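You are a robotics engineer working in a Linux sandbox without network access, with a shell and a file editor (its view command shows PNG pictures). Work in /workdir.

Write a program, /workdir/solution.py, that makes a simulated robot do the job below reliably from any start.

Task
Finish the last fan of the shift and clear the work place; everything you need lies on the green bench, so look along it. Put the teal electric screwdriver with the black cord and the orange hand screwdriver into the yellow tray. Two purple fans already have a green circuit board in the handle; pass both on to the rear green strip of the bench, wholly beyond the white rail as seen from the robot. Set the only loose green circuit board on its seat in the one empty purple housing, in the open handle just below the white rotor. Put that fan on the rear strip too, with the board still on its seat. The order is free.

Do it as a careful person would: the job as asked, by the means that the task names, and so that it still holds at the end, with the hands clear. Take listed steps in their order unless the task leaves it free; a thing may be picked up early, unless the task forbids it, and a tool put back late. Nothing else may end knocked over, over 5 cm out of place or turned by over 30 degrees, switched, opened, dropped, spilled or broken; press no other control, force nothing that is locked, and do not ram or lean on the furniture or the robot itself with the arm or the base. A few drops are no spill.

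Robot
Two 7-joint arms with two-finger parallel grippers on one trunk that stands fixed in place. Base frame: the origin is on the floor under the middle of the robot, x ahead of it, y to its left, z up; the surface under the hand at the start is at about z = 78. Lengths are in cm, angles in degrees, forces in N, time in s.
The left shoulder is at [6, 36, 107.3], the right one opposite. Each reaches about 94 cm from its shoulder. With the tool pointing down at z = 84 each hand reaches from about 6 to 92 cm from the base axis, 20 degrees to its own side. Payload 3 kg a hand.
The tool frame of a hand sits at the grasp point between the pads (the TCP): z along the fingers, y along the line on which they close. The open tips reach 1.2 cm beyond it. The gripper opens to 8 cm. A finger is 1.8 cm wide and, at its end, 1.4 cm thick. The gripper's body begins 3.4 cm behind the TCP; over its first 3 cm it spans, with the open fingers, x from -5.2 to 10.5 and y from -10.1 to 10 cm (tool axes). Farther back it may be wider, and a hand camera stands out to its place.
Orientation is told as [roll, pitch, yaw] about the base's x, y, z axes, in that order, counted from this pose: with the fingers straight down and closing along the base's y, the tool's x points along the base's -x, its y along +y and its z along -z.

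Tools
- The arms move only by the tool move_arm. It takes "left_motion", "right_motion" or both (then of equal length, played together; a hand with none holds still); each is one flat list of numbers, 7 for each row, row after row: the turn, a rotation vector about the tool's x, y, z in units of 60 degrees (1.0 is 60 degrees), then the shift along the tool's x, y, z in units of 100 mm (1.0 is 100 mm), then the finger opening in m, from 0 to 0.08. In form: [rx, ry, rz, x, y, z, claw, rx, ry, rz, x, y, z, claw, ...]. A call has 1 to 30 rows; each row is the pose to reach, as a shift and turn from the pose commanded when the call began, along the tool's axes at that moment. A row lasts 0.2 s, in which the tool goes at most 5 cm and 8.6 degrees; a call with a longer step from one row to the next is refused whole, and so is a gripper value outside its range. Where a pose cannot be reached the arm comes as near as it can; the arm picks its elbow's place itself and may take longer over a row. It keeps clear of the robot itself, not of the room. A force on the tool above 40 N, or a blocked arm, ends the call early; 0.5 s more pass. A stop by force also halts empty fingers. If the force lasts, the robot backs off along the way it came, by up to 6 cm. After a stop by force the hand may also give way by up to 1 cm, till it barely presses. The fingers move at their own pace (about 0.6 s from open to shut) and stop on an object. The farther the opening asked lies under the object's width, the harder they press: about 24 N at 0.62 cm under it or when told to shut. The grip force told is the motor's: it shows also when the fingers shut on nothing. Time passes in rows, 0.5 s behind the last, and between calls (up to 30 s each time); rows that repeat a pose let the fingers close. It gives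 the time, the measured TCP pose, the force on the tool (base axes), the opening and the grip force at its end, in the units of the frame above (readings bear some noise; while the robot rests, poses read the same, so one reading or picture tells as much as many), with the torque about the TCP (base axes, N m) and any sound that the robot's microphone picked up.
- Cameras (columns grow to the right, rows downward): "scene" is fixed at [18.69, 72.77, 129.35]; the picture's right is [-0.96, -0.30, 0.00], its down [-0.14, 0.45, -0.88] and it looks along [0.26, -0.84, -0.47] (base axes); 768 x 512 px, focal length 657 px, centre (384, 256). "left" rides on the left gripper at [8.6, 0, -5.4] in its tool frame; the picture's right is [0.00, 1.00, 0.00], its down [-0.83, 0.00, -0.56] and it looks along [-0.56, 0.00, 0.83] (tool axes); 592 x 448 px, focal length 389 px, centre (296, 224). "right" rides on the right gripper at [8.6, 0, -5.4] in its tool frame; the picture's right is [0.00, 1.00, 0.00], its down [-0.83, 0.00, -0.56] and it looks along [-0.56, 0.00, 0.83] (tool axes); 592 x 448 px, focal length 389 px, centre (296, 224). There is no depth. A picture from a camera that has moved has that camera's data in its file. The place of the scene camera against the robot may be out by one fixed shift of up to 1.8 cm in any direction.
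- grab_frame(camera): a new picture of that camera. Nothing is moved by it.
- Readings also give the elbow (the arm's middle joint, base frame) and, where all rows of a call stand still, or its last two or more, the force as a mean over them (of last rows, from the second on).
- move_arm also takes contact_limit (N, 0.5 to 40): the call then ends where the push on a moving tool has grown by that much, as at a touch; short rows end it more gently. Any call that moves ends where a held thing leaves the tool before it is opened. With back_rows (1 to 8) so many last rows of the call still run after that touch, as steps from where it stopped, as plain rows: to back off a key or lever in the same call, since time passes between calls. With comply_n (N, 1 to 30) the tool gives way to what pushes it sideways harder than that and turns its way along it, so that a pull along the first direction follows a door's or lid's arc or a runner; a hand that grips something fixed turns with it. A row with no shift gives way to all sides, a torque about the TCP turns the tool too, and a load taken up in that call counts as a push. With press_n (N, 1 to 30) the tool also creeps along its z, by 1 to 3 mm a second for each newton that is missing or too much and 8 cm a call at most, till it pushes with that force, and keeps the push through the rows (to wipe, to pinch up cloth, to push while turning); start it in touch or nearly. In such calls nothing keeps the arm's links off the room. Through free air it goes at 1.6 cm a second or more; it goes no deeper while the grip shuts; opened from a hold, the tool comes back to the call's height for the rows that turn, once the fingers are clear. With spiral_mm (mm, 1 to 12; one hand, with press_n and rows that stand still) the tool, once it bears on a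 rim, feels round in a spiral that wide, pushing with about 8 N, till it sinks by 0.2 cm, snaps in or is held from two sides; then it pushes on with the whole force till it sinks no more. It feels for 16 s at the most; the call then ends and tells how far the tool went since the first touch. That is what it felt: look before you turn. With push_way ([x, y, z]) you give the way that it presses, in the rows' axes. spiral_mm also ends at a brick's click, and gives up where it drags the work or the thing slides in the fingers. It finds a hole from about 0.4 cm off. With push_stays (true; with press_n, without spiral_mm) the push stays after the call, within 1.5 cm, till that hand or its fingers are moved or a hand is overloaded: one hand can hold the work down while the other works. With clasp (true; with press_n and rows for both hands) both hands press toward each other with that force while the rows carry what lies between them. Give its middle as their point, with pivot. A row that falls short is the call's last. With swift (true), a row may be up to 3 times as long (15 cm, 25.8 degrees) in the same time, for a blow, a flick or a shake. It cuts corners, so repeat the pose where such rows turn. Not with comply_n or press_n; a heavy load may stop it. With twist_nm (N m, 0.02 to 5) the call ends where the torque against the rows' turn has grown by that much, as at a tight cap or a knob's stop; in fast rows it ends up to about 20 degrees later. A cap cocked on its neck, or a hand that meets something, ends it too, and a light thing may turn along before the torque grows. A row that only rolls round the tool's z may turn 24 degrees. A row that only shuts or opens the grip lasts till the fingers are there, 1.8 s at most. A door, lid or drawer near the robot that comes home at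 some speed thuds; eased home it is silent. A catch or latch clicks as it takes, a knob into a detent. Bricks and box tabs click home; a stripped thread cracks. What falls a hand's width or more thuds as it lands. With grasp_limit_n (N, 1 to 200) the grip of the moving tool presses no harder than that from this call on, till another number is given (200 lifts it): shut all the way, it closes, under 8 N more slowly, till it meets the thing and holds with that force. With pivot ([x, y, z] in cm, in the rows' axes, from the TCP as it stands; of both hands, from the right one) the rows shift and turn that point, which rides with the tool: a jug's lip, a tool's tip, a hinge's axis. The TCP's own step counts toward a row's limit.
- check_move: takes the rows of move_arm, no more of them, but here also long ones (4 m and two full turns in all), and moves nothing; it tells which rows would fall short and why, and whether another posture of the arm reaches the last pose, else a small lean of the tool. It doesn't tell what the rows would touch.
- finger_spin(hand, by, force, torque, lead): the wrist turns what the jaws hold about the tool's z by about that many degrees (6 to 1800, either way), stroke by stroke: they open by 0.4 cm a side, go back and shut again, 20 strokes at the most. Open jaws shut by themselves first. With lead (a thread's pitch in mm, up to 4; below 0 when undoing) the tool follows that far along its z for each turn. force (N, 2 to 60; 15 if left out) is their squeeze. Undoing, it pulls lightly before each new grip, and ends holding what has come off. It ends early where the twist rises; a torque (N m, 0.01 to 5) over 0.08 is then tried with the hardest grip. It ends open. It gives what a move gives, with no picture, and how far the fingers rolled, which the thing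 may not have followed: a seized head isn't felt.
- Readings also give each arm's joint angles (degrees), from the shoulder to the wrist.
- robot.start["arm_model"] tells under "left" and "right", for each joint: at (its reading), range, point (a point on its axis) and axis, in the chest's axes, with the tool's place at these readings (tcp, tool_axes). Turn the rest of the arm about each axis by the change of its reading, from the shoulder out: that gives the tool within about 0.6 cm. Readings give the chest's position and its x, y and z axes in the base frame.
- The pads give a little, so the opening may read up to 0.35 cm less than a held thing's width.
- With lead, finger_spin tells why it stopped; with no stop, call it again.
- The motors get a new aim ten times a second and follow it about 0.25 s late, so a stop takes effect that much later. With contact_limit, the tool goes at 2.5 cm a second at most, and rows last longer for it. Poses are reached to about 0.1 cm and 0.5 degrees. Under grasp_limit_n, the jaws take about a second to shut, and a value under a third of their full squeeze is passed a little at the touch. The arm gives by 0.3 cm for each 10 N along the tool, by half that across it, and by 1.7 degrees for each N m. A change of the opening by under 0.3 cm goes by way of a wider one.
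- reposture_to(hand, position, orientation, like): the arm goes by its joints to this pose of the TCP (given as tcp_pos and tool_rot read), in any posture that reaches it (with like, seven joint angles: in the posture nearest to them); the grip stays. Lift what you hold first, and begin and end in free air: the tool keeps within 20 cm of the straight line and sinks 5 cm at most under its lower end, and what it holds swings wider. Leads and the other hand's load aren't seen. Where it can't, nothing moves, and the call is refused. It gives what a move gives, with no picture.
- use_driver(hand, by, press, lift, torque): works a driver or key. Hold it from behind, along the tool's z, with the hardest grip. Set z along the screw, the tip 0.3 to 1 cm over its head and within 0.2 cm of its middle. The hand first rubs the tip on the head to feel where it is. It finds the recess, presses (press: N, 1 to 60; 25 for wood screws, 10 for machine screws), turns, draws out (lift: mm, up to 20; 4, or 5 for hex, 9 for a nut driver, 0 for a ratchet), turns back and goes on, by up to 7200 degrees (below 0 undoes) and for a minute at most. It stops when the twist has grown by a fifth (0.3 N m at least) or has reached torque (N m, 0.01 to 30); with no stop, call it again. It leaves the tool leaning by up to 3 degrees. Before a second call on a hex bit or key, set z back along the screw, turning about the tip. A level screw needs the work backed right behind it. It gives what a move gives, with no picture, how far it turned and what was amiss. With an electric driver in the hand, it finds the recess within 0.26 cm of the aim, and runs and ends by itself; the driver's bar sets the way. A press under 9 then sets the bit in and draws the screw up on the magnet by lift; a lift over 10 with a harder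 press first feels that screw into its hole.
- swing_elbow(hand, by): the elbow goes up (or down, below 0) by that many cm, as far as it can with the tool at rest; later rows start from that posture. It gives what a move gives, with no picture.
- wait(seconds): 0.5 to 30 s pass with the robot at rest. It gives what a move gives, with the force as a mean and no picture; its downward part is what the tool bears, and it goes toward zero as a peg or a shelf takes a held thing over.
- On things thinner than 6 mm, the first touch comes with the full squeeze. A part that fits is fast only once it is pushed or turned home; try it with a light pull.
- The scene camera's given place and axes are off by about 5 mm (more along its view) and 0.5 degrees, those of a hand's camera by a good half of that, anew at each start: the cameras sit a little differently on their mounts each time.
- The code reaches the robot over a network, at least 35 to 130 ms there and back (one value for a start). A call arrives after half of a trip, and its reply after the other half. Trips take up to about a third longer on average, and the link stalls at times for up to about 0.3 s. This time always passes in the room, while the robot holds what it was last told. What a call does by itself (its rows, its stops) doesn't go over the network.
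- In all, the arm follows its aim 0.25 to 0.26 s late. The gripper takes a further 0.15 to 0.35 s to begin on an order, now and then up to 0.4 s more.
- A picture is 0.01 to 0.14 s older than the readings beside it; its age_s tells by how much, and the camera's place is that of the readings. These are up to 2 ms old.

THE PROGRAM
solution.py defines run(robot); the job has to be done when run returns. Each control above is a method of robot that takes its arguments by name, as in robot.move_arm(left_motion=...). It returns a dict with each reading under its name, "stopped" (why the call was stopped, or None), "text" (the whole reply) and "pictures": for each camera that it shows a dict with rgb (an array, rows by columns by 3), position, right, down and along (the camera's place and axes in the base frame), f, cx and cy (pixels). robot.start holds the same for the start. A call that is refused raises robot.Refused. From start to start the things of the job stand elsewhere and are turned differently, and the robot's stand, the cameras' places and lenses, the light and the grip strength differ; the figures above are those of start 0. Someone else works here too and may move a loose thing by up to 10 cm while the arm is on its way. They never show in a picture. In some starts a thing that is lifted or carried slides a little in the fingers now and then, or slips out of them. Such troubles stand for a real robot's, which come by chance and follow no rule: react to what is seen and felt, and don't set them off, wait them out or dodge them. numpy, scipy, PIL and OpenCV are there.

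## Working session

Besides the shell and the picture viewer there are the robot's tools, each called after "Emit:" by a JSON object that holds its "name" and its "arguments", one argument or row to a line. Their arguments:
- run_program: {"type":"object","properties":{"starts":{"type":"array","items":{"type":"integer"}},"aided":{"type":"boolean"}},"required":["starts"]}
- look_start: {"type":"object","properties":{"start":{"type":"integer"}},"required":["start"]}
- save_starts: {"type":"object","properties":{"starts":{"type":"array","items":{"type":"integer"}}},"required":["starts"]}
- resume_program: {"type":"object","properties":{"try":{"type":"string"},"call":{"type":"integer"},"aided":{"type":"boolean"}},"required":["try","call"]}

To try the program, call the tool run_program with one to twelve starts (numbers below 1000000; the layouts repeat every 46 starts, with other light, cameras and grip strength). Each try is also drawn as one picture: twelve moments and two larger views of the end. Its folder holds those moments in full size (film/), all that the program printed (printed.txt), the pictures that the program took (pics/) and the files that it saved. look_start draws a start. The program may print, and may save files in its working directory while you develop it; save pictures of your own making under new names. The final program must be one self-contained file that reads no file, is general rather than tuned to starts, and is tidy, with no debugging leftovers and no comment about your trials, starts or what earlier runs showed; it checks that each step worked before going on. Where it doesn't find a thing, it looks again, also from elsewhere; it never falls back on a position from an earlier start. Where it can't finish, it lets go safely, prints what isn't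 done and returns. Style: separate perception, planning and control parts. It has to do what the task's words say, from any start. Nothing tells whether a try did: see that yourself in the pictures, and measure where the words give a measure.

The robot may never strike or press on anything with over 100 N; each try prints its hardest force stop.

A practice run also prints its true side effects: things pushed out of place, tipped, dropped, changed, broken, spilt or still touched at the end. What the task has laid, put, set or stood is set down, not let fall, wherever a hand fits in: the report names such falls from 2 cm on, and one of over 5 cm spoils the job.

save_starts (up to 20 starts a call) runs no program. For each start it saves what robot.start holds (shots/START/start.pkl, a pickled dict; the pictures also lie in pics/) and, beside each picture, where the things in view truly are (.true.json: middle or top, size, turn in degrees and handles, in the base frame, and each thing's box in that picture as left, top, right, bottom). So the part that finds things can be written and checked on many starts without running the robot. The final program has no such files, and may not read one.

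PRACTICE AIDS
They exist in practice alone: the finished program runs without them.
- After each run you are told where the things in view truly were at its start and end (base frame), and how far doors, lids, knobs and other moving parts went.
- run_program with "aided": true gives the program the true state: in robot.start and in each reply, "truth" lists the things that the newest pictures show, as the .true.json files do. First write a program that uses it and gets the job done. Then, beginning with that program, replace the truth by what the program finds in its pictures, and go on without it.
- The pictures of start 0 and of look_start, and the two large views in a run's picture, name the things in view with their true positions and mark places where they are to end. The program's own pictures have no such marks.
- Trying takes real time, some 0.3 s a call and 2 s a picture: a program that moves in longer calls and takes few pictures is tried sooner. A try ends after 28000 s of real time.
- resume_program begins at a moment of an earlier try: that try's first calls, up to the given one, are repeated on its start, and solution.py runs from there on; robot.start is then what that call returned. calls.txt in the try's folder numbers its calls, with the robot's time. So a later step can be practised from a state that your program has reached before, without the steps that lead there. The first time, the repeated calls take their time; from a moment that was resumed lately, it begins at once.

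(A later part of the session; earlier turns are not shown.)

Emit:
{"name": "run_program", "arguments": {
  "starts": [3,6,8,9,11,12]
}}

```text
start 3: the program ran to its end; ended at 678 s after 399 calls; force stops 0; side effects: none; picture: runs/034_start3/film.png
truly, at the start (base frame, cm): electric screwdriver middle [29.8, -25.9, 79.9], turned 7.0 degrees; yellow tray middle [51.9, -39.9, 80.0], turned 171.0 degrees; hand screwdriver middle [42.9, 17.9, 79.5], turned -84.0 degrees; right finished fan housing middle [63.0, 18.7, 81.3], turned -93.0 degrees; rear bench strip top [84.0, 1.0, 78.0], turned -90.0 degrees; left finished fan housing middle [63.0, 28.0, 81.3], turned -96.0 degrees; circuit board middle [53.5, 0.7, 78.4], turned 171.0 degrees; current fan board seat top [34.1, 1.1, 80.8], turned -91.0 degrees; current fan housing middle [34.8, 1.4, 80.5], turned -91.0 degrees; display lead middle [62.0, 26.3, 82.6]; narrow motor plug middle [58.4, 28.6, 81.6], turned 4.0 degrees; motor lead middle [61.4, 28.7, 82.4]; motor lead middle [62.2, 20.5, 82.6]; wide display plug middle [58.3, 18.7, 81.6], turned 57.0 degrees; wide display plug middle [60.3, 25.7, 81.5], turned -96.0 degrees; display lead middle [61.3, 18.0, 82.4]
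truly, at the end (base frame, cm): electric screwdriver middle [50.8, -41.6, 80.6], turned 17.0 degrees; yellow tray middle [51.9, -40.0, 80.0], turned 171.0 degrees; hand screwdriver middle [57.9, -38.5, 79.8], turned -83.0 degrees; right finished fan housing middle [81.5, 16.0, 80.5], turned -90.0 degrees; rear bench strip top [84.0, 1.0, 78.0], turned -90.0 degrees; left finished fan housing middle [81.6, 28.1, 80.5], turned -90.0 degrees; circuit board middle [80.7, -0.6, 81.2], turned -60.0 degrees; current fan board seat top [80.7, -0.7, 80.8], turned -60.0 degrees; current fan housing middle [81.1, -0.1, 80.5], turned -60.0 degrees; screwdriver plug middle [57.6, -71.0, 86.5], turned -90.0 degrees; screwdriver cord middle [39.0, -63.2, 79.2]; direction switch middle [54.2, -43.0, 80.8], slid to -0.0 (shut 0.0, open 1.4); start lever middle [47.7, -39.7, 80.4], turned to -0.0 degrees (shut 0.0, open 8.0); torque ring middle [48.3, -32.2, 79.8], turned to 45.0 degrees (shut 0.0, open 180.0); screwdriver bit middle [47.4, -29.4, 79.5], turned to -0.0 degrees (shut 0.0, open 360.0)
truly, parts that move: voltage knob turns from 0 (shut) to 240 (open) degrees: 0 at the start, 0 to 0 on the way, 0 at the end; tester switch turns from 0 (shut) to 24 (open) degrees: -0 at the start, -0 to -0 on the way, -0 at the end; current fan rotor turns from 0 (shut) to 360 (open) degrees: 0 at the start, -0.8 to 1.8 on the way, 1.7 at the end; left finished fan rotor turns from 0 (shut) to 360 (open) degrees: -0 at the start, -0 to 0.1 on the way, 0.1 at the end; right finished fan rotor turns from 0 (shut) to 360 (open) degrees: -0 at the start, -0 to 0.2 on the way, 0.2 at the end; start lever turns from 0 (shut) to 8 (open) degrees: -0 at the start, -0 to -0 on the way, -0 at the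 end; direction switch slides from 0 (shut) to 14 (open) mm: 0 at the start, 0 to 0 on the way, -0 at the end; screwdriver bit turns from 0 (shut) to 360 (open) degrees: -0 at the start, -0 to -0 on the way, -0 at the end
board onto its seat: the held thing left the fingers
All done.

start 6: the program ran to its end; ended at 645 s after 364 calls; force stops 0; side effects: none; picture: runs/034_start6/film.png
truly, at the start (base frame, cm): electric screwdriver middle [29.7, -26.0, 79.9], turned 7.0 degrees; yellow tray middle [50.8, -39.7, 80.0], turned -91.0 degrees; hand screwdriver middle [47.3, 36.3, 79.5], turned -88.0 degrees; right finished fan housing middle [63.0, 18.7, 81.3], turned -93.0 degrees; rear bench strip top [84.0, 1.0, 78.0], turned -90.0 degrees; left finished fan housing middle [63.0, 28.0, 81.3], turned -96.0 degrees; circuit board middle [46.7, 10.2, 78.4], turned -77.0 degrees; current fan board seat top [37.8, 10.4, 80.8], turned -170.0 degrees; current fan housing middle [38.2, 9.8, 80.5], turned -170.0 degrees; left finished fan rotor middle [67.8, 27.5, 82.8], turned to -0.0 degrees (shut 0.0, open 360.0); display lead middle [62.0, 26.2, 82.6]; motor lead middle [61.5, 28.7, 82.4]; fitted circuit board middle [62.3, 27.7, 82.1], turned -96.0 degrees; motor lead middle [62.2, 20.5, 82.6]; right finished fan rotor middle [67.8, 18.5, 82.8], turned to -0.0 degrees (shut 0.0, open 360.0); wide display plug middle [60.3, 25.6, 81.5], turned -96.0 degrees
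truly, at the end (base frame, cm): electric screwdriver middle [48.5, -41.7, 80.6], turned -65.0 degrees; yellow tray middle [50.8, -39.7, 80.0], turned -91.0 degrees; hand screwdriver middle [47.8, -33.8, 79.8], turned 16.0 degrees; right finished fan housing middle [81.6, 16.0, 80.5], turned -90.0 degrees; rear bench strip top [84.0, 1.0, 78.0], turned -90.0 degrees; left finished fan housing middle [81.3, 28.0, 80.5], turned -89.0 degrees; circuit board middle [76.4, 2.7, 81.2], turned -179.0 degrees; current fan board seat top [76.4, 2.7, 80.8], turned -179.0 degrees; current fan housing middle [76.7, 2.1, 80.5], turned -179.0 degrees; screwdriver plug middle [57.6, -71.0, 86.5], turned -90.0 degrees; direction switch middle [47.7, -45.3, 80.9], slid to -0.0 (shut 0.0, open 1.4); screwdriver cord middle [34.8, -59.7, 78.1]; start lever middle [50.0, -38.4, 80.4], turned to -0.0 degrees (shut 0.0, open 8.0); torque ring middle [57.5, -38.0, 79.8], turned to 45.0 degrees (shut 0.0, open 180.0); screwdriver bit middle [60.2, -36.8, 79.5], turned to 0.0 degrees (shut 0.0, open 360.0)
truly, parts that move: left finished fan rotor turns from 0 (shut) to 360 (open) degrees: -0 at the start, -0.3 to -0 on the way, -0.3 at the end; right finished fan rotor turns from 0 (shut) to 360 (open) degrees: -0 at the start, -0.2 to -0 on the way, -0.2 at the end; voltage knob turns from 0 (shut) to 240 (open) degrees: 0 at the start, 0 to 0 on the way, 0 at the end; tester switch turns from 0 (shut) to 24 (open) degrees: -0 at the start, -0 to -0 on the way, -0 at the end; current fan rotor turns from 0 (shut) to 360 (open) degrees: 0 at the start, -0.3 to 1.2 on the way, 0.1 at the end; start lever turns from 0 (shut) to 8 (open) degrees: -0 at the start, -0 to -0 on the way, -0 at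 the end; direction switch slides from 0 (shut) to 14 (open) mm: 0 at the start, 0 to 0 on the way, -0 at the end; screwdriver bit turns from 0 (shut) to 360 (open) degrees: -0 at the start, -0 to -0 on the way, 0 at the end
last fan onto the rear strip: the held thing left the fingers
All done.

start 8: the program ran to its end; ended at 519 s after 289 calls; force stops 0; side effects: none; picture: runs/034_start8/film.png
truly, at the start (base frame, cm): electric screwdriver middle [34.7, -16.0, 79.9], turned 7.0 degrees; yellow tray middle [55.8, -29.7, 80.0], turned -91.0 degrees; hand screwdriver middle [45.1, 31.7, 79.5], turned 3.0 degrees; right finished fan housing middle [68.0, 28.7, 81.3], turned -93.0 degrees; rear bench strip top [89.0, 11.0, 78.0], turned -90.0 degrees; left finished fan housing middle [68.0, 38.0, 81.3], turned -96.0 degrees; circuit board middle [61.9, 14.2, 78.4], turned 77.0 degrees; current fan board seat top [38.5, 11.1, 80.8], turned -35.0 degrees; current fan housing middle [38.6, 11.8, 80.5], turned -35.0 degrees; screw middle [46.5, -7.0, 80.1], turned -32.0 degrees; screw middle [46.6, -6.4, 80.1], turned -70.0 degrees; rusty screw middle [45.8, -7.5, 80.1], turned -68.0 degrees; screw middle [45.9, -6.9, 80.1], turned -40.0 degrees; screw middle [46.7, -5.8, 80.1], turned -48.0 degrees; screw middle [46.1, -5.7, 80.1], turned -54.0 degrees; screw middle [46.2, -5.1, 80.1], turned -4.0 degrees
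truly, at the end (base frame, cm): electric screwdriver middle [53.7, -31.9, 80.6], turned -65.0 degrees; yellow tray middle [55.8, -29.7, 80.0], turned -91.0 degrees; hand screwdriver middle [53.5, -24.4, 79.8], turned 15.0 degrees; right finished fan housing middle [86.6, 25.8, 80.5], turned -90.0 degrees; rear bench strip top [89.0, 11.0, 78.0], turned -90.0 degrees; left finished fan housing middle [86.5, 38.2, 80.5], turned -90.0 degrees; circuit board middle [83.9, -8.6, 81.2], turned -29.0 degrees; current fan board seat top [83.9, -8.7, 80.8], turned -29.0 degrees; current fan housing middle [84.0, -8.0, 80.5], turned -29.0 degrees; voltage knob middle [45.8, 74.7, 84.9], turned to 0.0 degrees (shut 0.0, open 240.0); screwdriver plug middle [62.6, -61.0, 86.5], turned -90.0 degrees; screwdriver cord middle [43.1, -56.0, 79.2]; motor tester middle [45.5, 80.5, 81.0], turned -90.0 degrees; direction switch middle [52.9, -35.5, 80.8], slid to 0.0 (shut 0.0, open 1.4)
truly, parts that move: current fan rotor turns from 0 (shut) to 360 (open) degrees: 0 at the start, 0 to 1.4 on the way, 0.7 at the end; voltage knob turns from 0 (shut) to 240 (open) degrees: 0 at the start, 0 to 0 on the way, 0 at the end; screwdriver bit turns from 0 (shut) to 360 (open) degrees: -0 at the start, -0 to -0 on the way, 0 at the end; right finished fan rotor turns from 0 (shut) to 360 (open) degrees: -0 at the start, -0.2 to -0 on the way, -0.2 at the end; left finished fan rotor turns from 0 (shut) to 360 (open) degrees: -0 at the start, -0 to -0 on the way, -0 at the end; direction switch slides from 0 (shut) to 14 (open) mm: 0 at the start, 0 to 0 on the way, 0 at the end; start lever turns from 0 (shut) to 8 (open) degrees: -0 at the start, -0 to -0 on the way, -0 at the end; torque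 ring turns from 0 (shut) to 180 (open) degrees: 45 at the start, 45 to 45 on the way, 45 at the end
hand screwdriver into the tray: the held thing left the fingers
All done.

start 9: the program ran to its end; ended at 586 s after 336 calls; force stops 1, the hardest at 56 N; side effects: none; picture: runs/034_start9/film.png
truly, at the start (base frame, cm): electric screwdriver middle [34.7, -16.0, 79.9], turned 7.0 degrees; yellow tray middle [54.7, -33.6, 80.0], turned 173.0 degrees; hand screwdriver middle [40.6, 28.1, 79.5], turned 0.0 degrees; right finished fan housing middle [68.0, 28.7, 81.3], turned -93.0 degrees; rear bench strip top [89.0, 11.0, 78.0], turned -90.0 degrees; left finished fan housing middle [68.0, 38.0, 81.3], turned -96.0 degrees; circuit board middle [59.9, 3.8, 78.4], turned 172.0 degrees; current fan board seat top [39.5, 12.8, 80.8], turned -110.0 degrees; current fan housing middle [40.2, 12.9, 80.5], turned -110.0 degrees; motor lead middle [39.3, 14.7, 81.6]; display lead middle [38.4, 12.5, 81.6]; wide display plug middle [63.3, 28.7, 81.6], turned 57.0 degrees; current fan rotor middle [44.8, 11.3, 82.0], turned to -0.0 degrees (shut 0.0, open 360.0); narrow motor plug middle [63.4, 38.6, 81.6], turned 4.0 degrees; wide display plug middle [65.3, 35.6, 81.5], turned -96.0 degrees; narrow motor plug middle [65.6, 31.5, 81.5], turned -93.0 degrees
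truly, at the end (base frame, cm): electric screwdriver middle [52.5, -30.6, 80.4], turned 29.0 degrees; yellow tray middle [53.7, -30.5, 80.0], turned 178.0 degrees; hand screwdriver middle [59.0, -28.2, 79.8], turned -78.0 degrees; right finished fan housing middle [86.3, 26.0, 80.5], turned -90.0 degrees; rear bench strip top [89.0, 11.0, 78.0], turned -90.0 degrees; left finished fan housing middle [86.3, 38.1, 80.5], turned -90.0 degrees; circuit board middle [85.1, 12.3, 81.2], turned -119.0 degrees; current fan board seat top [85.1, 12.2, 80.8], turned -119.0 degrees; current fan housing middle [85.8, 12.2, 80.5], turned -119.0 degrees; screwdriver plug middle [62.6, -61.0, 86.5], turned -90.0 degrees; screwdriver cord middle [48.0, -54.6, 79.4]; start lever middle [49.1, -29.4, 80.3], turned to -0.0 degrees (shut 0.0, open 8.0); direction switch middle [56.2, -31.2, 80.6], slid to -0.0 (shut 0.0, open 1.4)
truly, parts that move: current fan rotor turns from 0 (shut) to 360 (open) degrees: -0 at the start, -0.7 to 0.2 on the way, -0.6 at the end; voltage knob turns from 0 (shut) to 240 (open) degrees: 0 at the start, 0 to 0 on the way, 0 at the end; right finished fan rotor turns from 0 (shut) to 360 (open) degrees: -0 at the start, -0 to -0 on the way, -0 at the end; direction switch slides from 0 (shut) to 14 (open) mm: 0 at the start, 0 to 0 on the way, -0 at the end; start lever turns from 0 (shut) to 8 (open) degrees: -0 at the start, -0 to 8 on the way, -0 at the end; torque ring turns from 0 (shut) to 180 (open) degrees: 45 at the start, 42.9 to 45 on the way, 43 at the end; screwdriver bit turns from 0 (shut) to 360 (open) degrees: -0 at the start, -60938.5 to -0 on the way, -60938.2 at the end; left finished fan rotor turns from 0 (shut) to 360 (open) degrees: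 -0 at the start, -0.3 to -0 on the way, -0.3 at the end
board onto its seat: the held thing left the fingers
board onto its seat: the views of the board do not agree
electric screwdriver into the tray: the held thing left the fingers
electric screwdriver into the tray: the held thing left the fingers
electric screwdriver into the tray: the held thing met something on its way down
All done.

start 11: the program ran to its end; ended at 593 s after 334 calls; force stops 0; side effects: none; picture: runs/034_start11/film.png
truly, at the start (base frame, cm): electric screwdriver middle [24.8, -10.9, 79.9], turned 7.0 degrees; yellow tray middle [44.8, -23.0, 80.0], turned 179.0 degrees; hand screwdriver middle [35.1, 34.9, 79.5], turned 28.0 degrees; right finished fan housing middle [58.0, 33.7, 81.3], turned -93.0 degrees; rear bench strip top [79.0, 16.0, 78.0], turned -90.0 degrees; left finished fan housing middle [58.0, 43.0, 81.3], turned -96.0 degrees; circuit board middle [41.8, 22.4, 78.4], turned -97.0 degrees; current fan board seat top [32.1, 14.7, 80.8], turned -89.0 degrees; current fan housing middle [32.8, 15.0, 80.5], turned -89.0 degrees; narrow motor plug middle [53.4, 43.6, 81.6], turned 4.0 degrees; motor lead middle [56.5, 43.7, 82.4]; display lead middle [57.0, 41.2, 82.6]; fitted circuit board middle [57.3, 42.8, 82.1], turned -96.0 degrees; wide display plug middle [55.3, 40.6, 81.5], turned -96.0 degrees; screw tray middle [38.2, 0.1, 79.5], turned -100.0 degrees; current fan rotor middle [37.6, 15.1, 82.0], turned to 0.0 degrees (shut 0.0, open 360.0)
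truly, at the end (base frame, cm): electric screwdriver middle [47.2, -24.9, 80.6], turned 24.0 degrees; yellow tray middle [44.8, -23.0, 80.0], turned 179.0 degrees; hand screwdriver middle [39.7, -25.4, 79.8], turned 102.0 degrees; right finished fan housing middle [76.9, 31.9, 80.5], turned -91.0 degrees; rear bench strip top [79.0, 16.0, 78.0], turned -90.0 degrees; left finished fan housing middle [77.0, 43.8, 80.5], turned -91.0 degrees; circuit board middle [76.2, 19.8, 81.2], turned -91.0 degrees; current fan board seat top [76.2, 19.7, 80.8], turned -91.0 degrees; current fan housing middle [76.9, 20.0, 80.5], turned -91.0 degrees; screwdriver plug middle [52.6, -56.0, 86.5], turned -90.0 degrees; screwdriver cord middle [39.9, -51.7, 79.2]; voltage knob middle [35.8, 79.7, 84.9], turned to 0.0 degrees (shut 0.0, open 240.0); tester switch middle [29.7, 79.7, 83.9], turned to -0.0 degrees (shut 0.0, open 24.0); motor tester middle [35.5, 85.5, 81.0], turned -90.0 degrees
truly, parts that move: current fan rotor turns from 0 (shut) to 360 (open) degrees: 0 at the start, -0.5 to 1.3 on the way, 0.9 at the end; right finished fan rotor turns from 0 (shut) to 360 (open) degrees: -0 at the start, -0 to 0.4 on the way, 0.4 at the end; left finished fan rotor turns from 0 (shut) to 360 (open) degrees: -0 at the start, -0 to 0.3 on the way, 0.3 at the end; voltage knob turns from 0 (shut) to 240 (open) degrees: 0 at the start, 0 to 0 on the way, 0 at the end; tester switch turns from 0 (shut) to 24 (open) degrees: -0 at the start, -0 to -0 on the way, -0 at the end; direction switch slides from 0 (shut) to 14 (open) mm: 0 at the start, 0 to 0 on the way, -0 at the end; screwdriver bit turns from 0 (shut) to 360 (open) degrees: -0 at the start, -0 to -0 on the way, -0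 at the end; torque ring turns from 0 (shut) to 180 (open) degrees: 45 at the start, 44.8 to 45 on the way, 44.8 at the end
All done.

start 12: the program ran to its end; ended at 1320 s after 818 calls; force stops 1, the hardest at 40 N; side effects: driver cord is still touched; picture: runs/034_start12/film.png
truly, at the start (base frame, cm): electric screwdriver middle [24.7, -20.9, 79.9], turned 7.0 degrees; yellow tray middle [45.5, -37.3, 80.0], turned -93.0 degrees; hand screwdriver middle [29.5, 23.0, 79.5], turned 128.0 degrees; right finished fan housing middle [58.0, 23.7, 81.3], turned -93.0 degrees; rear bench strip top [79.0, 6.0, 78.0], turned -90.0 degrees; left finished fan housing middle [58.0, 33.0, 81.3], turned -96.0 degrees; circuit board middle [51.6, -11.9, 78.4], turned -173.0 degrees; current fan board seat top [29.0, 7.2, 80.8], turned -88.0 degrees; current fan housing middle [29.7, 7.6, 80.5], turned -88.0 degrees; right finished fan rotor middle [62.8, 23.5, 82.8], turned to -0.0 degrees (shut 0.0, open 360.0); motor lead middle [57.2, 25.5, 82.6]; display lead middle [56.3, 23.0, 82.4]; display lead middle [57.0, 31.2, 82.6]; left finished fan rotor middle [62.8, 32.5, 82.8], turned to -0.0 degrees (shut 0.0, open 360.0); fitted circuit board middle [57.3, 23.5, 82.1], turned -93.0 degrees; narrow motor plug middle [55.6, 26.5, 81.5], turned -93.0 degrees
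truly, at the end (base frame, cm): electric screwdriver middle [43.4, -36.0, 80.6], turned -68.0 degrees; yellow tray middle [45.5, -37.1, 80.0], turned -94.0 degrees; hand screwdriver middle [47.5, -42.7, 79.8], turned -169.0 degrees; right finished fan housing middle [76.4, 20.2, 80.5], turned -90.0 degrees; rear bench strip top [79.0, 6.0, 78.0], turned -90.0 degrees; left finished fan housing middle [76.6, 31.9, 80.5], turned -89.0 degrees; circuit board middle [35.2, 0.3, 82.1], turned -67.0 degrees; current fan board seat top [33.3, 1.1, 80.8], turned -67.0 degrees; current fan housing middle [33.8, 1.6, 80.5], turned -67.0 degrees; screwdriver plug middle [52.6, -66.0, 86.5], turned -90.0 degrees; voltage knob middle [35.8, 69.7, 84.9], turned to 0.0 degrees (shut 0.0, open 240.0); motor tester middle [35.5, 75.5, 81.0], turned -90.0 degrees; direction switch middle [42.4, -39.5, 80.9], slid to -0.0 (shut 0.0, open 1.4); screwdriver cord middle [26.2, -53.4, 77.9]; tester cord middle [49.3, 80.3, 79.0]; start lever middle [45.1, -32.7, 80.4], turned to -0.0 degrees (shut 0.0, open 8.0)
truly, parts that move: right finished fan rotor turns from 0 (shut) to 360 (open) degrees: -0 at the start, -0.1 to -0 on the way, -0.1 at the end; left finished fan rotor turns from 0 (shut) to 360 (open) degrees: -0 at the start, -0.3 to -0 on the way, -0.3 at the end; voltage knob turns from 0 (shut) to 240 (open) degrees: 0 at the start, 0 to 0 on the way, 0 at the end; current fan rotor turns from 0 (shut) to 360 (open) degrees: 0 at the start, -0.1 to 19.5 on the way, 19.5 at the end; direction switch slides from 0 (shut) to 14 (open) mm: 0 at the start, 0 to 0.3 on the way, -0 at the end; torque ring turns from 0 (shut) to 180 (open) degrees: 45 at the start, 44.5 to 45 on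 the way, 44.5 at the end; screwdriver bit turns from 0 (shut) to 360 (open) degrees: -0 at the start, -0 to -0 on the way, -0 at the end; tester switch turns from 0 (shut) to 24 (open) degrees: -0 at the start, -0 to -0 on the way, -0 at the end
board onto its seat: the hand bears on something
board onto its seat: the hand bears on something
board onto its seat: the fingers met 0.0 cm instead of 0.9 cm
board onto its seat: stopped in row 2 (right hand): the force on the tool passed its limit at 40 N (the readings are from after the stop); the commanded pose is now the measured one
board onto its seat: the held board or the fan under it is not where it should be
last fan onto the rear strip: its board is not seated
board onto its seat: the circuit board is nowhere to be seen
last fan onto the rear strip: its board is not seated
board onto its seat: the circuit board is nowhere to be seen
last fan onto the rear strip: its board is not seated
board onto its seat: the circuit board is nowhere to be seen
last fan onto the rear strip: its board is not seated
Not done: board onto its seat; last fan onto the rear strip
```

```bash
cd /workdir; grep -n "pursue" runs/034_start12/log.txt | head -30; sed -n '/pursue  board/,/pursue  last/p' runs/034_start12/log.txt | head -120 | cut -c1-210
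```

```text
1:   0 > pursue  survey of the bench, and with it the whole job 
9:  86 > pursue  first finished fan onto the rear strip 
16: 144 > pursue  second finished fan onto the rear strip 
23: 195 > pursue  board onto its seat 
149:1952 > pursue  last fan onto the rear strip 
150:1952 > pursue  hand screwdriver into the tray 
160:2039 > pursue  electric screwdriver into the tray 
175:2231 > pursue  first finished fan onto the rear strip 
177:2257 > pursue  second finished fan onto the rear strip 
179:2264 > pursue  board onto its seat 
188:2535 > pursue  last fan onto the rear strip 
189:2535 > pursue  hand screwdriver into the tray 
192:2551 > pursue  electric screwdriver into the tray 
195:2566 > pursue  first finished fan onto the rear strip 
197:2594 > pursue  second finished fan onto the rear strip 
199:2603 > pursue  board onto its seat 
202:2777 > pursue  last fan onto the rear strip 
203:2777 > pursue  hand screwdriver into the tray 
206:2803 > pursue  electric screwdriver into the tray 
209:2813 > pursue  first finished fan onto the rear strip 
211:2838 > pursue  second finished fan onto the rear strip 
213:2844 > pursue  board onto its seat 
216:3001 > pursue  last fan onto the rear strip 
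217:3001 > pursue  hand screwdriver into the tray 
220:3029 > pursue  electric screwdriver into the tray 
 195 > pursue  board onto its seat 
 201    confirm v17 fan fit0.92(29.79 7.61 78.00|-87.4 0.0 0.0) moved 0.0
 201    board_on_fan v17 fan(29.79 7.61 78.00|-87.4 0.0 0.0) => None
 207    confirm v18 circuit board fit0.99(51.77 -11.92 78.44|-172.3 12.0 0.0) moved 0.1
 242    mount_from_fan [v19 v20 v21 ..4] (29.79 7.61 78.00|-87.4 0.0 0.0) => fit0.96(29.74 7.60 78.00|-87.7 0.0 0.0)
 250    confirm v23 circuit board fit0.99(51.75 -11.92 78.44|-172.5 12.0 0.0) moved 0.0
 261    fit_tilted_board [v23 v24 v25] (51.75 -11.92 78.44|-172.5 12.0 0.0) => fit0.92(51.76 -11.93 78.42|-172.5 12.3 0.4)
 261 > seat_board  right False
 266    still v26 0.91 (-0.06 -0.02 -0.01|0.0 0.0 -0.0)
 286    carry n 28 z 81.1..85.5 mid [48.0, 9.0, 81.0] w 0.94
 318    sight v27 corner (0.07 -2.00 5.44|0.6 30.8 7.7) hold (-1.16 -0.63 1.44|179.5 6.7 -0.4) fan (0.04 0.03 0.02|0.2 -0.0 0.0)
 329    sight v28 corner (0.14 -1.97 3.73|0.2 30.4 8.2) hold (-1.16 -0.64 1.46|179.8 7.0 -0.4) fan (0.04 0.02 0.02|-0.1 -0.0 0.0)
 356    sight v29 corner (1.09 -1.93 3.13|-5.2 19.1 7.9) hold (-1.15 -0.63 1.47|179.8 6.4 -0.6) fan (0.24 -0.19 -0.01|5.2 -0.0 0.0)
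 356    lead_crosses v29  => True
 405    sight v30 corner (2.07 -2.04 3.91|1.7 -6.0 0.0) hold (-1.17 -0.62 1.43|179.9 5.6 -0.5) fan (-0.15 -0.04 0.02|-1.8 -0.0 0.0)
 418    sight v31 corner (1.92 -2.06 3.76|1.0 -4.8 -0.5) hold (-1.17 -0.62 1.42|179.7 5.6 -0.7) fan (-0.03 -0.05 -0.01|-0.7 -0.0 0.0)
 428    sight v32 corner (1.91 -2.08 3.55|0.2 -2.1 1.1) hold (-1.12 -0.61 1.42|-179.8 3.4 0.3) fan (-0.07 0.00 0.00|-0.7 -0.0 0.0)
 437    sight v33 corner (1.83 -2.08 3.58|-0.1 0.1 0.3) hold (-1.14 -0.60 1.42|-179.7 3.4 0.5) fan (-0.03 -0.03 -0.00|-0.3 -0.0 0.0)
 505    release at (28.07 8.38 83.11|94.7 3.5 0.8) w 0.94 F 0.9
 520    confirm v37 fan fit0.89(30.51 6.37 78.00|-127.3 0.0 0.0) moved 1.6
 520    board_on_fan v37 fan(30.51 6.37 78.00|-127.3 0.0 0.0) => (29.52 6.46 81.61|-112.8 -4.6 -7.7)
 537    fit_tilted_board [v37 v38 v39] (29.52 6.46 81.61|-112.8 -4.6 -7.7) => fit0.81(29.54 6.46 81.54|-112.7 -5.9 -7.0)
 537    seated False (0.36 -0.08 0.41|14.7 -5.9 -7.0)
 537    lead_crosses v37  => True
 537 > seat_board  right True
 541    still v40 0.86 (-0.04 0.01 0.01|-0.0 0.0 -0.0)
 553  ! seat_board Touched the hand bears on something
 553    TROUBLE Touched the hand bears on something (29.49 7.93 82.88|68.4 12.0 6.9) [37, 23, 24, 128, -6, 44, -4]
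 553    release at (29.49 7.93 82.88|68.4 12.0 6.9) w 1.46 F 5.1
 564    confirm v41 fan fit0.90(30.64 6.39 78.00|-129.1 0.0 0.0) moved 0.1
 565    board_on_fan v41 fan(30.64 6.39 78.00|-129.1 0.0 0.0) => (29.64 6.55 81.65|-117.1 -5.5 -7.3)
 575    fit_tilted_board [v41 v42 v43] (29.64 6.55 81.65|-117.1 -5.5 -7.3) => fit0.86(29.62 6.56 81.60|-116.9 -6.2 -7.3)
 575    seated False (0.34 -0.11 0.42|12.1 -6.2 -7.3)
 575    lead_crosses v41  => True
 575 > seat_board  right True
 578    still v44 0.87 (-0.02 0.03 0.01|0.0 -0.0 0.0)
 589  ! seat_board Touched the hand bears on something
 589    TROUBLE Touched the hand bears on something (29.67 8.07 82.86|64.0 12.2 7.2) [38, 23, 21, 128, -3, 44, -2]
 589    release at (29.67 8.07 82.86|64.0 12.2 7.2) w 1.45 F 5.8
 600    confirm v45 fan fit0.91(30.65 6.40 78.00|-130.5 0.0 0.0) moved 0.0
 601    board_on_fan v45 fan(30.65 6.40 78.00|-130.5 0.0 0.0) => (29.69 6.59 81.57|-119.5 -3.7 -6.6)
 611    fit_tilted_board [v45 v46 v47] (29.69 6.59 81.57|-119.5 -3.7 -6.6) => fit0.82(29.68 6.62 81.57|-119.3 -5.8 -7.3)
 611    seated False (0.32 -0.10 0.42|11.2 -5.8 -7.3)
 611    lead_crosses v45  => True
 611 > seat_board  right True
 613    still v48 0.86 (0.01 0.02 0.00|-0.0 0.0 -0.0)
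 631  ! seat_board Trouble the fingers met 0.0 cm instead of 0.9 cm
 631    TROUBLE Trouble the fingers met 0.0 cm instead of 0.9 cm (30.05 7.90 82.66|61.5 12.1 7.7) [39, 23, 20, 128, -1, 43, -2]
 631    release at (30.05 7.90 82.66|61.5 12.1 7.7) w 0.0 F 0.5
 643    confirm v49 fan fit0.92(30.64 6.16 78.00|-126.2 0.0 0.0) moved 0.3
 643    board_on_fan v49 fan(30.64 6.16 78.00|-126.2 0.0 0.0) => (29.52 6.14 81.67|-103.3 -5.3 -6.9)
 653    fit_tilted_board [v49 v50 v51] (29.52 6.14 81.67|-103.3 -5.3 -6.9) => fit0.74(29.53 6.14 81.55|-103.4 -4.7 -6.9)
 653    seated False (0.50 -0.13 0.39|22.7 -4.7 -6.9)
 653    lead_crosses v49  => True
 653 > seat_board  right True
 657    still v52 0.84 (-0.02 0.00 0.00|0.0 -0.0 0.0)
 694    sight v53 corner (2.62 -1.65 3.98|23.5 -9.5 -5.4) hold (-0.88 -0.58 1.50|-179.7 1.2 1.8) fan (-0.06 0.02 0.06|-0.6 -0.0 0.0)
 760    sight v54 corner (2.20 -1.95 3.83|5.0 -5.1 -0.7) hold (-0.85 -0.60 1.52|-179.8 0.8 1.2) fan (-0.19 0.05 -0.00|-5.1 -0.0 0.0)
 774    sight v55 corner (1.82 -2.15 3.82|-0.0 -4.9 -0.2) hold (-0.84 -0.59 1.53|-179.9 0.6 1.2) fan (0.02 0.00 -0.01|-0.1 -0.0 0.0)
 788    sight v56 corner (1.79 -2.12 3.43|-0.7 0.0 -0.5) hold (-0.87 -0.60 1.51|-179.9 0.3 1.1) fan (0.00 -0.01 0.00|0.4 -0.0 0.0)
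 805    sight v57 corner (1.52 -2.22 3.56|-2.1 0.2 0.3) hold (-0.87 -0.59 1.51|-180.0 0.5 1.2) fan (0.15 -0.04 0.01|2.2 -0.0 0.0)
 821    sight v58 corner (1.58 -2.12 3.60|-3.0 -0.1 -0.2) hold (-0.88 -0.59 1.51|-179.8 0.4 1.2) fan (0.11 -0.06 -0.01|3.0 -0.0 0.0)
 837    sight v59 corner (1.52 -2.16 3.49|-3.2 0.2 -0.3) hold (-0.87 -0.61 1.52|-179.9 0.5 1.1) fan (0.15 -0.04 0.00|3.3 -0.0 0.0)
 926    sight v61 corner (1.63 -2.02 3.57|0.1 -0.2 -0.3) hold (-0.85 -0.60 1.52|-179.9 -0.0 0.5) fan (0.20 -0.09 -0.01|-0.0 -0.0 0.0)
 940    sight v62 corner (1.61 -2.08 3.61|-1.8 0.3 -0.1) hold (-0.84 -0.61 1.52|-179.9 0.0 0.6) fan (0.15 -0.03 -0.01|1.9 -0.0 0.0)
 951    sight v63 corner (1.60 -2.10 3.52|-2.8 -0.1 -0.2) hold (-0.83 -0.62 1.52|-179.9 0.2 0.2) fan (0.16 -0.11 0.03|2.7 -0.0 0.0)
 964    sight v64 corner (1.59 -2.07 3.52|-2.4 0.3 0.3) hold (-0.83 -0.60 1.52|-179.8 0.3 0.5) fan (0.11 -0.13 -0.01|2.4 -0.0 0.0)
 977    sight v65 corner (1.59 -2.04 3.62|-1.7 -0.1 0.2) hold (-0.83 -0.60 1.52|-179.9 0.5 0.6) fan (0.12 -0.06 0.01|2.0 -0.0 0.0)
 990    sight v66 corner (1.60 -2.07 3.64|-2.3 -0.3 -0.0) hold (-0.83 -0.61 1.51|-179.9 0.7 0.6) fan (0.19 -0.08 0.01|2.0 -0.0 0.0)
1078    release at (28.59 6.60 83.24|68.2 0.4 0.7) w 0.94 F 0.5
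1088    confirm v70 fan fit0.89(30.87 5.27 78.00|-92.1 0.0 0.0) moved 1.3
1088    board_on_fan v70 fan(30.87 5.27 78.00|-92.1 0.0 0.0) => (28.76 5.57 81.77|-111.9 0.9 -4.3)
1097    fit_tilted_board [v70 v71 v72] (28.76 5.57 81.77|-111.9 0.9 -4.3) => fit0.80(28.77 5.57 81.76|-111.7 1.0 -4.5)
1097    seated False (-0.38 -1.38 0.59|-19.7 1.0 -4.5)
1097 > seat_board  right False
1100    still v73 0.88 (0.04 0.04 0.00|0.0 -0.0 -0.0)
1125    carry n 6 z 85.5..85.5 mid [29.0, 7.0, 86.0] w 0.91
1149    sight v74 corner (0.24 -1.94 5.40|0.5 29.3 7.1) hold (-1.25 -0.65 1.58|179.5 5.4 -0.9) fan (0.04 -0.01 0.00|0.1 -0.0 0.0)
1159    sight v75 corner (0.23 -1.99 3.72|-0.1 30.0 8.0) hold (-1.26 -0.63 1.59|179.5 5.3 -0.7) fan (0.01 -0.00 0.02|-0.0 -0.0 0.0)
1187    sight v76 corner (1.01 -1.90 3.16|-6.2 18.2 7.9) hold (-1.23 -0.62 1.56|179.6 3.9 -0.8) fan (0.36 -0.27 0.03|6.2 -0.0 0.0)
1187    lead_crosses v76  => False
1222    sight v77 corner (1.12 -1.99 3.19|-4.8 17.0 8.9) hold (-1.18 -0.61 1.57|179.7 1.0 0.6) fan (0.35 -0.16 -0.01|4.1 -0.0 0.0)
1222    lead_crosses v77  => False
1257    sight v78 corner (0.72 -2.15 3.32|-5.1 17.6 8.0) hold (-1.08 -0.61 1.59|179.5 -1.4 0.5) fan (0.59 0.11 0.03|5.0 -0.0 0.0)
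1257    lead_crosses v78  => False
1305    sight v79 corner (1.40 -2.29 3.89|-3.9 -5.4 0.6) hold (-1.12 -0.61 1.55|-179.8 -1.9 1.1) fan (0.36 0.10 -0.02|3.3 -0.0 0.0)
1322    sight v80 corner (1.53 -2.27 3.54|-3.0 -0.6 0.1) hold (-1.11 -0.60 1.55|-179.9 -2.6 1.3) fan (0.20 0.06 -0.02|3.2 -0.0 0.0)
1334    sight v81 corner (1.64 -2.24 3.58|-1.2 -0.5 -0.3) hold (-1.09 -0.59 1.54|180.0 -3.3 1.2) fan (0.11 0.06 0.03|1.5 -0.0 0.0)
1344    sight v82 corner (1.72 -2.20 3.61|-1.1 -0.5 -0.1) hold (-1.08 -0.60 1.54|-179.9 -3.8 1.1) fan (0.08 0.02 -0.02|1.2 -0.0 0.0)
1358    sight v83 corner (1.65 -2.28 3.59|-0.5 0.3 -0.8) hold (-1.09 -0.60 1.54|-180.0 -3.9 0.7) fan (0.08 0.10 -0.02|0.8 -0.0 0.0)
1369    sight v84 corner (1.77 -2.22 3.60|-1.6 -0.6 -0.3) hold (-1.10 -0.59 1.52|-179.9 -4.4 0.5) fan (0.05 0.05 0.01|1.4 -0.0 0.0)
1420    sight v85 corner (1.48 -2.20 3.54|-1.7 -0.9 3.8) hold (-1.02 -0.53 1.53|179.8 -5.0 4.3) fan (0.23 0.08 -0.00|1.5 -0.0 0.0)
1431    sight v86 corner (1.56 -2.27 3.67|-2.5 -0.6 0.0) hold (-1.03 -0.52 1.54|179.8 -5.7 4.1) fan (0.22 0.07 -0.01|2.6 -0.0 0.0)
1441    sight v87 corner (1.57 -2.28 3.55|-2.8 -0.3 0.2) hold (-1.01 -0.54 1.52|-179.9 -6.0 4.2) fan (0.16 0.08 0.00|2.4 -0.0 0.0)
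1448    sight v88 corner (1.55 -2.25 3.54|-2.9 -0.7 -0.3) hold (-0.99 -0.54 1.53|-179.9 -6.7 4.0) fan (0.18 -0.00 0.01|3.2 -0.0 0.0)
1459    sight v89 corner (1.43 -2.25 3.55|-2.7 -0.4 -0.4) hold (-0.95 -0.53 1.53|179.9 -7.2 3.7) fan (0.19 0.07 0.03|3.2 -0.0 0.0)
1469    sight v90 corner (1.46 -2.39 3.59|-3.3 -0.4 0.0) hold (-0.97 -0.54 1.52|-179.9 -7.8 3.7) fan (0.23 0.17 -0.03|3.2 -0.0 0.0)
1518    sight v91 corner (1.25 -2.24 3.51|-2.8 1.8 1.3) hold (-0.99 -0.51 1.51|179.9 -6.0 5.0) fan (0.33 0.11 0.01|3.0 -0.0 0.0)
1529    sight v92 corner (1.32 -2.29 3.53|-4.5 -0.0 -0.0) hold (-1.00 -0.51 1.52|179.9 -5.9 5.0) fan (0.32 0.09 -0.01|4.3 -0.0 0.0)
1540    sight v93 corner (1.52 -2.23 3.55|-2.4 -0.7 -0.2) hold (-0.99 -0.51 1.52|179.9 -6.5 4.8) fan (0.24 0.00 0.01|2.6 -0.0 0.0)
1550    sight v94 corner (1.53 -2.27 3.59|-2.8 0.2 -0.2) hold (-0.99 -0.51 1.52|179.9 -6.4 4.6) fan (0.23 0.09 -0.03|2.5 -0.0 0.0)
1562    sight v95 corner (1.57 -2.27 3.53|-1.9 -0.5 -0.1) hold (-0.97 -0.53 1.52|179.9 -6.8 4.5) fan (0.16 0.09 0.01|2.2 -0.0 0.0)
1583    sight v96 corner (1.73 -2.17 3.59|1.4 -0.1 0.1) hold (-0.96 -0.52 1.51|179.8 -6.8 4.3) fan (0.21 0.06 0.01|-1.5 -0.0 0.0)
1667    sight v97 corner (1.59 -1.86 3.57|6.0 -0.8 -0.4) hold (-0.98 -0.53 1.49|179.8 -7.5 4.2) fan (0.47 -0.08 0.01|-5.9 -0.0 0.0)
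1686    sight v98 corner (1.59 -2.25 3.53|1.6 0.3 0.3) hold (-0.94 -0.53 1.51|179.9 -7.2 4.2) fan (0.26 0.10 0.00|-1.6 -0.0 0.0)
1703    sight v99 corner (1.62 -2.17 3.53|3.1 -0.3 0.1) hold (-0.92 -0.52 1.53|179.8 -7.3 4.0) fan (0.28 0.12 0.00|-2.9 -0.0 0.0)
1717    sight v100 corner (1.72 -2.08 3.56|2.0 -0.4 0.0) hold (-0.95 -0.53 1.52|179.8 -7.5 4.0) fan (0.22 0.05 -0.01|-1.9 -0.0 0.0)
1737    sight v101 corner (1.58 -2.17 3.51|3.2 0.3 -0.2) hold (-0.92 -0.52 1.51|179.8 -7.3 3.9) fan (0.35 0.11 0.00|-3.5 -0.0 0.0)
1755    sight v102 corner (1.63 -2.09 3.57|1.9 -0.2 0.2) hold (-0.93 -0.54 1.52|180.0 -7.5 3.9) fan (0.25 0.03 -0.00|-2.3 -0.0 0.0)
1827    release at (33.54 0.53 82.74|126.4 -7.2 3.9) w 0.93 F 7.4
1831  ! seat_board Touched stopped in row 2 (right hand): the force on the tool passed its limit at 40 N (the readings are from after the stop); the commanded pose is now the me
1831    TROUBLE Touched stopped in row 2 (right hand): the force on the tool passed its limit at 40 N (the readings are from after the stop); the commanded pose is  (33.41 0.46 82.84|126.5 -7.2 3.8) [4, 19, 44,
1831    release at (33.41 0.46 82.84|126.5 -7.2 3.8) w 1.69 F 0.7
1843    confirm v103 fan fit0.94(35.53 0.92 78.00|-56.8 0.0 0.0) moved 0.3
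1844    board_on_fan v103 fan(35.53 0.92 78.00|-56.8 0.0 0.0) => (34.91 0.34 81.52|-56.7 -2.4 -3.8)
1855    fit_tilted_board [v103 v104 v105] (34.91 0.34 81.52|-56.7 -2.4 -3.8) => fit0.91(34.92 0.35 81.50|-56.6 -4.0 -3.2)
1855    seated False (-0.02 -0.06 0.33|0.2 -4.0 -3.2)
1855    lead_crosses v103  => False
1855 > seat_board  right False
1858    still v106 0.95 (0.01 0.02 0.00|-0.2 0.0 -0.0)
```

```bash
cd /workdir; sed -n '/pursue  electric/,/pursue  first/p' runs/034_start9/log.txt | head -70 | cut -c1-230
```

```text
 667 > pursue  electric screwdriver into the tray 
 670    confirm v59 yellow tray fit0.44(54.71 -33.69 78.00|173.1 0.0 0.0) moved 0.3
 673    confirm v60 electric screwdriver fit0.32(34.38 -15.32 78.00|-83.0 0.0 0.0) moved 2.0
 674 > bring  electric screwdriver(34.38 -15.32 78.00|-83.0 0.0 0.0) right g(-0.75 0.00 1.90|180.0 -0.0 0.0) -> (52.78 -31.34 78.30|-71.4 -0.0 0.0)
 677    still v61 0.21 (-0.00 0.06 0.00|-2.1 -0.0 0.0)
 691    carry n 14 z 82.1..84.5 mid [44.0, -23.0, 84.0] w 4.68
 699  ! bring Slipped the held thing left the fingers
 699    TROUBLE Slipped the held thing left the fingers (34.34 -14.50 83.00|96.9 0.1 -0.2) [11, 1, 26, 164, -3, 15, -57]
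 699    release at (34.34 -14.50 83.00|96.9 0.1 -0.2) w 0.0 F 1.3
 708    confirm v62 yellow tray fit0.46(54.74 -33.70 78.00|173.0 0.0 0.0) moved 0.0
 712    confirm v63 electric screwdriver fit0.30(33.95 -14.26 78.00|-83.2 0.0 0.0) moved 1.1
 712 > bring  electric screwdriver(33.95 -14.26 78.00|-83.2 0.0 0.0) right g(-0.75 0.00 1.90|180.0 -0.0 0.0) -> (52.81 -31.34 78.30|-71.5 -0.0 0.0)
 716    still v64 0.18 (-0.05 0.10 0.00|-0.5 -0.0 0.0)
 732    carry n 15 z 82.1..84.5 mid [43.0, -22.0, 84.0] w 4.63
 748  ! bring Slipped the held thing left the fingers
 748    TROUBLE Slipped the held thing left the fingers (52.38 -30.71 84.70|108.4 0.0 0.0) [-17, 12, 22, 144, -11, 26, -94]
 748    release at (52.38 -30.71 84.70|108.4 0.0 0.0) w 0.0 F 0.9
 759    confirm v65 yellow tray fit0.53(54.70 -33.63 78.00|173.0 0.0 0.0) moved 0.1
 762    confirm v66 electric screwdriver None moved -1.0
 768    confirm v68 electric screwdriver fit0.53(52.27 -28.86 78.00|114.9 0.0 0.0) moved 0.8
 780    fit_leaning_driver electric screwdriver [v68 v69 v70] (52.27 -28.86 78.00|114.9 0.0 0.0) => fit0.41(51.75 -28.24 79.63|112.4 -7.8 0.0)
 780 > bring  electric screwdriver(51.75 -28.24 79.63|112.4 -7.8 0.0) right g(-0.75 0.00 1.90|180.0 -0.0 0.0) -> (53.35 -35.58 78.30|109.0 -0.0 0.0)
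 785    still v71 0.22 (0.03 0.11 -0.00|-1.2 -0.0 -0.2)
 795    carry n 5 z 84.5..84.5 mid [53.0, -33.0, 84.0] w 5.15
 811  ! bring Touched the held thing met something on its way down
 811    TROUBLE Touched the held thing met something on its way down (53.63 -36.21 81.55|-71.1 0.0 -0.2) [-14, 18, 12, 141, -10, 22, 78]
 811    carry n 5 z 83.7..83.7 mid [53.0, -33.0, 84.0] w 5.13
 826    release at (52.23 -29.56 83.26|-67.4 7.9 0.1) w 5.12 F 6.8
 833    release at (52.06 -29.26 86.08|-67.3 8.0 0.1) w 6.02 F 1.3
 840    confirm v72 yellow tray fit0.48(53.62 -30.29 78.00|-2.0 0.0 0.0) moved 3.5
 844    confirm v73 electric screwdriver fit0.55(52.58 -30.90 78.00|117.1 0.0 0.0) moved 3.2
 844 > pursue  first finished fan onto the rear strip 
 892 > pursue  electric screwdriver into the tray 
 896    confirm v82 yellow tray fit0.51(53.76 -30.34 78.00|-2.6 0.0 0.0) moved 0.0
 899    confirm v83 electric screwdriver fit0.60(52.63 -30.73 78.00|119.1 0.0 0.0) moved 0.2
 908 end
```

```bash
cd /workdir; for s in 3 6 8 9 11 12; do echo == $s; grep -E "confirm.*electric|still|carry n" runs/034_start$s/log.txt | grep -A2 "confirm.*electric" | cut -c1-150 | head -12; done; cat dw.py; cat sh.py
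```

```text
== 3
 900    confirm v66 electric screwdriver fit0.77(29.74 -25.93 78.00|97.0 0.0 0.0) moved 0.5
 920    still v67 0.37 (-0.03 0.00 0.00|1.1 -0.0 0.0)
 934    carry n 11 z 82.1..82.1 mid [30.0, -18.0, 82.0] w 5.03
 966    confirm v69 electric screwdriver fit0.61(30.07 -7.81 78.00|97.6 0.0 0.0) moved 0.4
 979    still v70 0.47 (-0.03 -0.02 0.00|-0.4 -0.0 0.0)
 995    carry n 22 z 83.5..84.5 mid [41.0, -26.0, 84.0] w 5.0
1047    confirm v72 electric screwdriver fit0.50(50.87 -41.88 78.00|108.6 0.0 0.0) moved 0.5
1107    confirm v82 electric screwdriver fit0.51(50.90 -41.78 78.00|106.7 0.0 0.0) moved 0.1
== 6
 726    confirm v58 electric screwdriver fit0.74(29.72 -25.98 78.00|96.8 0.0 0.0) moved 0.2
 741    still v59 0.38 (0.06 0.06 0.00|-0.0 -0.0 0.0)
 755    carry n 11 z 82.1..82.1 mid [30.0, -18.0, 82.0] w 5.0
 788    confirm v61 electric screwdriver fit0.77(29.57 -8.00 78.00|97.1 0.0 0.0) moved 0.2
 807    still v62 0.54 (-0.11 -0.03 0.00|-0.0 -0.0 0.0)
 823    carry n 22 z 82.8..84.5 mid [39.0, -26.0, 84.0] w 5.01
 864    confirm v64 electric screwdriver fit0.58(48.35 -41.83 78.00|23.9 0.0 0.0) moved 0.4
 928    confirm v74 electric screwdriver fit0.48(48.45 -41.72 78.00|23.8 0.0 0.0) moved 0.2
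== 8
 685    confirm v49 electric screwdriver fit0.71(34.74 -16.05 78.00|96.8 0.0 0.0) moved 0.2
 691    still v50 0.41 (0.07 -0.04 0.00|-0.3 -0.0 0.0)
 709    carry n 19 z 84.5..84.5 mid [44.0, -24.0, 84.0] w 5.04
 747    confirm v52 electric screwdriver fit0.57(53.54 -32.10 78.00|24.4 0.0 0.0) moved 0.5
 819    confirm v62 electric screwdriver fit0.50(53.51 -32.12 78.00|24.5 0.0 0.0) moved 0.0
== 9
 673    confirm v60 electric screwdriver fit0.32(34.38 -15.32 78.00|-83.0 0.0 0.0) moved 2.0
 677    still v61 0.21 (-0.00 0.06 0.00|-2.1 -0.0 0.0)
 691    carry n 14 z 82.1..84.5 mid [44.0, -23.0, 84.0] w 4.68
 712    confirm v63 electric screwdriver fit0.30(33.95 -14.26 78.00|-83.2 0.0 0.0) moved 1.1
 716    still v64 0.18 (-0.05 0.10 0.00|-0.5 -0.0 0.0)
 732    carry n 15 z 82.1..84.5 mid [43.0, -22.0, 84.0] w 4.63
 762    confirm v66 electric screwdriver None moved -1.0
 768    confirm v68 electric screwdriver fit0.53(52.27 -28.86 78.00|114.9 0.0 0.0) moved 0.8
 785    still v71 0.22 (0.03 0.11 -0.00|-1.2 -0.0 -0.2)
 795    carry n 5 z 84.5..84.5 mid [53.0, -33.0, 84.0] w 5.15
--
 844    confirm v73 electric screwdriver fit0.55(52.58 -30.90 78.00|117.1 0.0 0.0) moved 3.2
== 11
 808    confirm v58 electric screwdriver fit0.75(24.66 -10.97 78.00|97.1 0.0 0.0) moved 0.1
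 822    still v59 0.41 (-0.18 0.01 0.00|0.3 -0.0 0.0)
 834    carry n 16 z 82.1..84.5 mid [37.0, -19.0, 84.0] w 5.0
 869    confirm v61 electric screwdriver fit0.57(47.48 -24.89 78.00|113.1 0.0 0.0) moved 0.6
 921    confirm v71 electric screwdriver fit0.57(47.02 -25.21 78.00|112.9 0.0 0.0) moved 0.6
== 12
2053    confirm v114 electric screwdriver fit0.69(24.73 -20.98 78.00|97.0 0.0 0.0) moved 0.2
2098    still v115 0.42 (0.02 -0.01 0.00|-1.0 -0.0 0.0)
2117    carry n 19 z 82.1..85.5 mid [40.0, -16.0, 86.0] w 4.99
2160    confirm v117 electric screwdriver fit0.71(54.73 -9.10 78.00|95.6 0.0 0.0) moved 0.1
2172    still v118 0.42 (0.22 -0.02 0.00|-0.0 -0.0 0.0)
2180    carry n 20 z 82.1..84.5 mid [43.0, -21.0, 84.0] w 5.01
2231    confirm v120 electric screwdriver fit0.47(43.20 -36.26 78.00|21.5 0.0 0.0) moved 0.3
2566    confirm v147 electric screwdriver fit0.53(43.26 -36.15 78.00|21.7 0.0 0.0) moved 0.1
2813    confirm v168 electric screwdriver fit0.52(43.22 -36.14 78.00|22.0 0.0 0.0) moved 0.0
3040    confirm v189 electric screwdriver fit0.39(43.18 -35.99 78.00|20.7 0.0 0.0) moved 0.2
from dv import *
S=build(*ALL)
globals().update({k:v for k,v in S.__dict__.items() if not k.startswith('__')})
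def lv(f):
    d=ld(f); return S.View(d,S.pose(*d['tool']),d['width'],d['mount'].copy())
def lb(f):
    d=ld(f); B=Bench()
    for t,v in zip((*B.large,B.board),d['poses']): t.pose=None if v is None else pose(*v)
    B.rail=pose(*d['rail']); B.top=d['top']; B.free_space=d['free']; B.open_fan=B.fans[d['open']]
    return B,Planner({k:Kinematics(d['start'],k) for k in ('right','left')},B)
from dv import *
import sys
# sh.py cols scale crop(x0,x1,y0,y1|-) files...
cols=int(sys.argv[1]); sc=float(sys.argv[2]); c=[0,592,0,448] if sys.argv[3]=='-' else list(map(int,sys.argv[3].split(',')))
ims=[]
for f in sys.argv[4:]:
    im=ld(f)['rgb'] if f.endswith('pkl') else cv2.imread(f)[:,:,::-1]
    im=np.ascontiguousarray(im[c[2]:c[3],c[0]:c[1]]); cv2.putText(im,f.split('_start')[-1][:-4],(3,14),0,.5,(255,255,0),1); ims.append(im)
sheet('v/a.png',ims,cols,sc)
```

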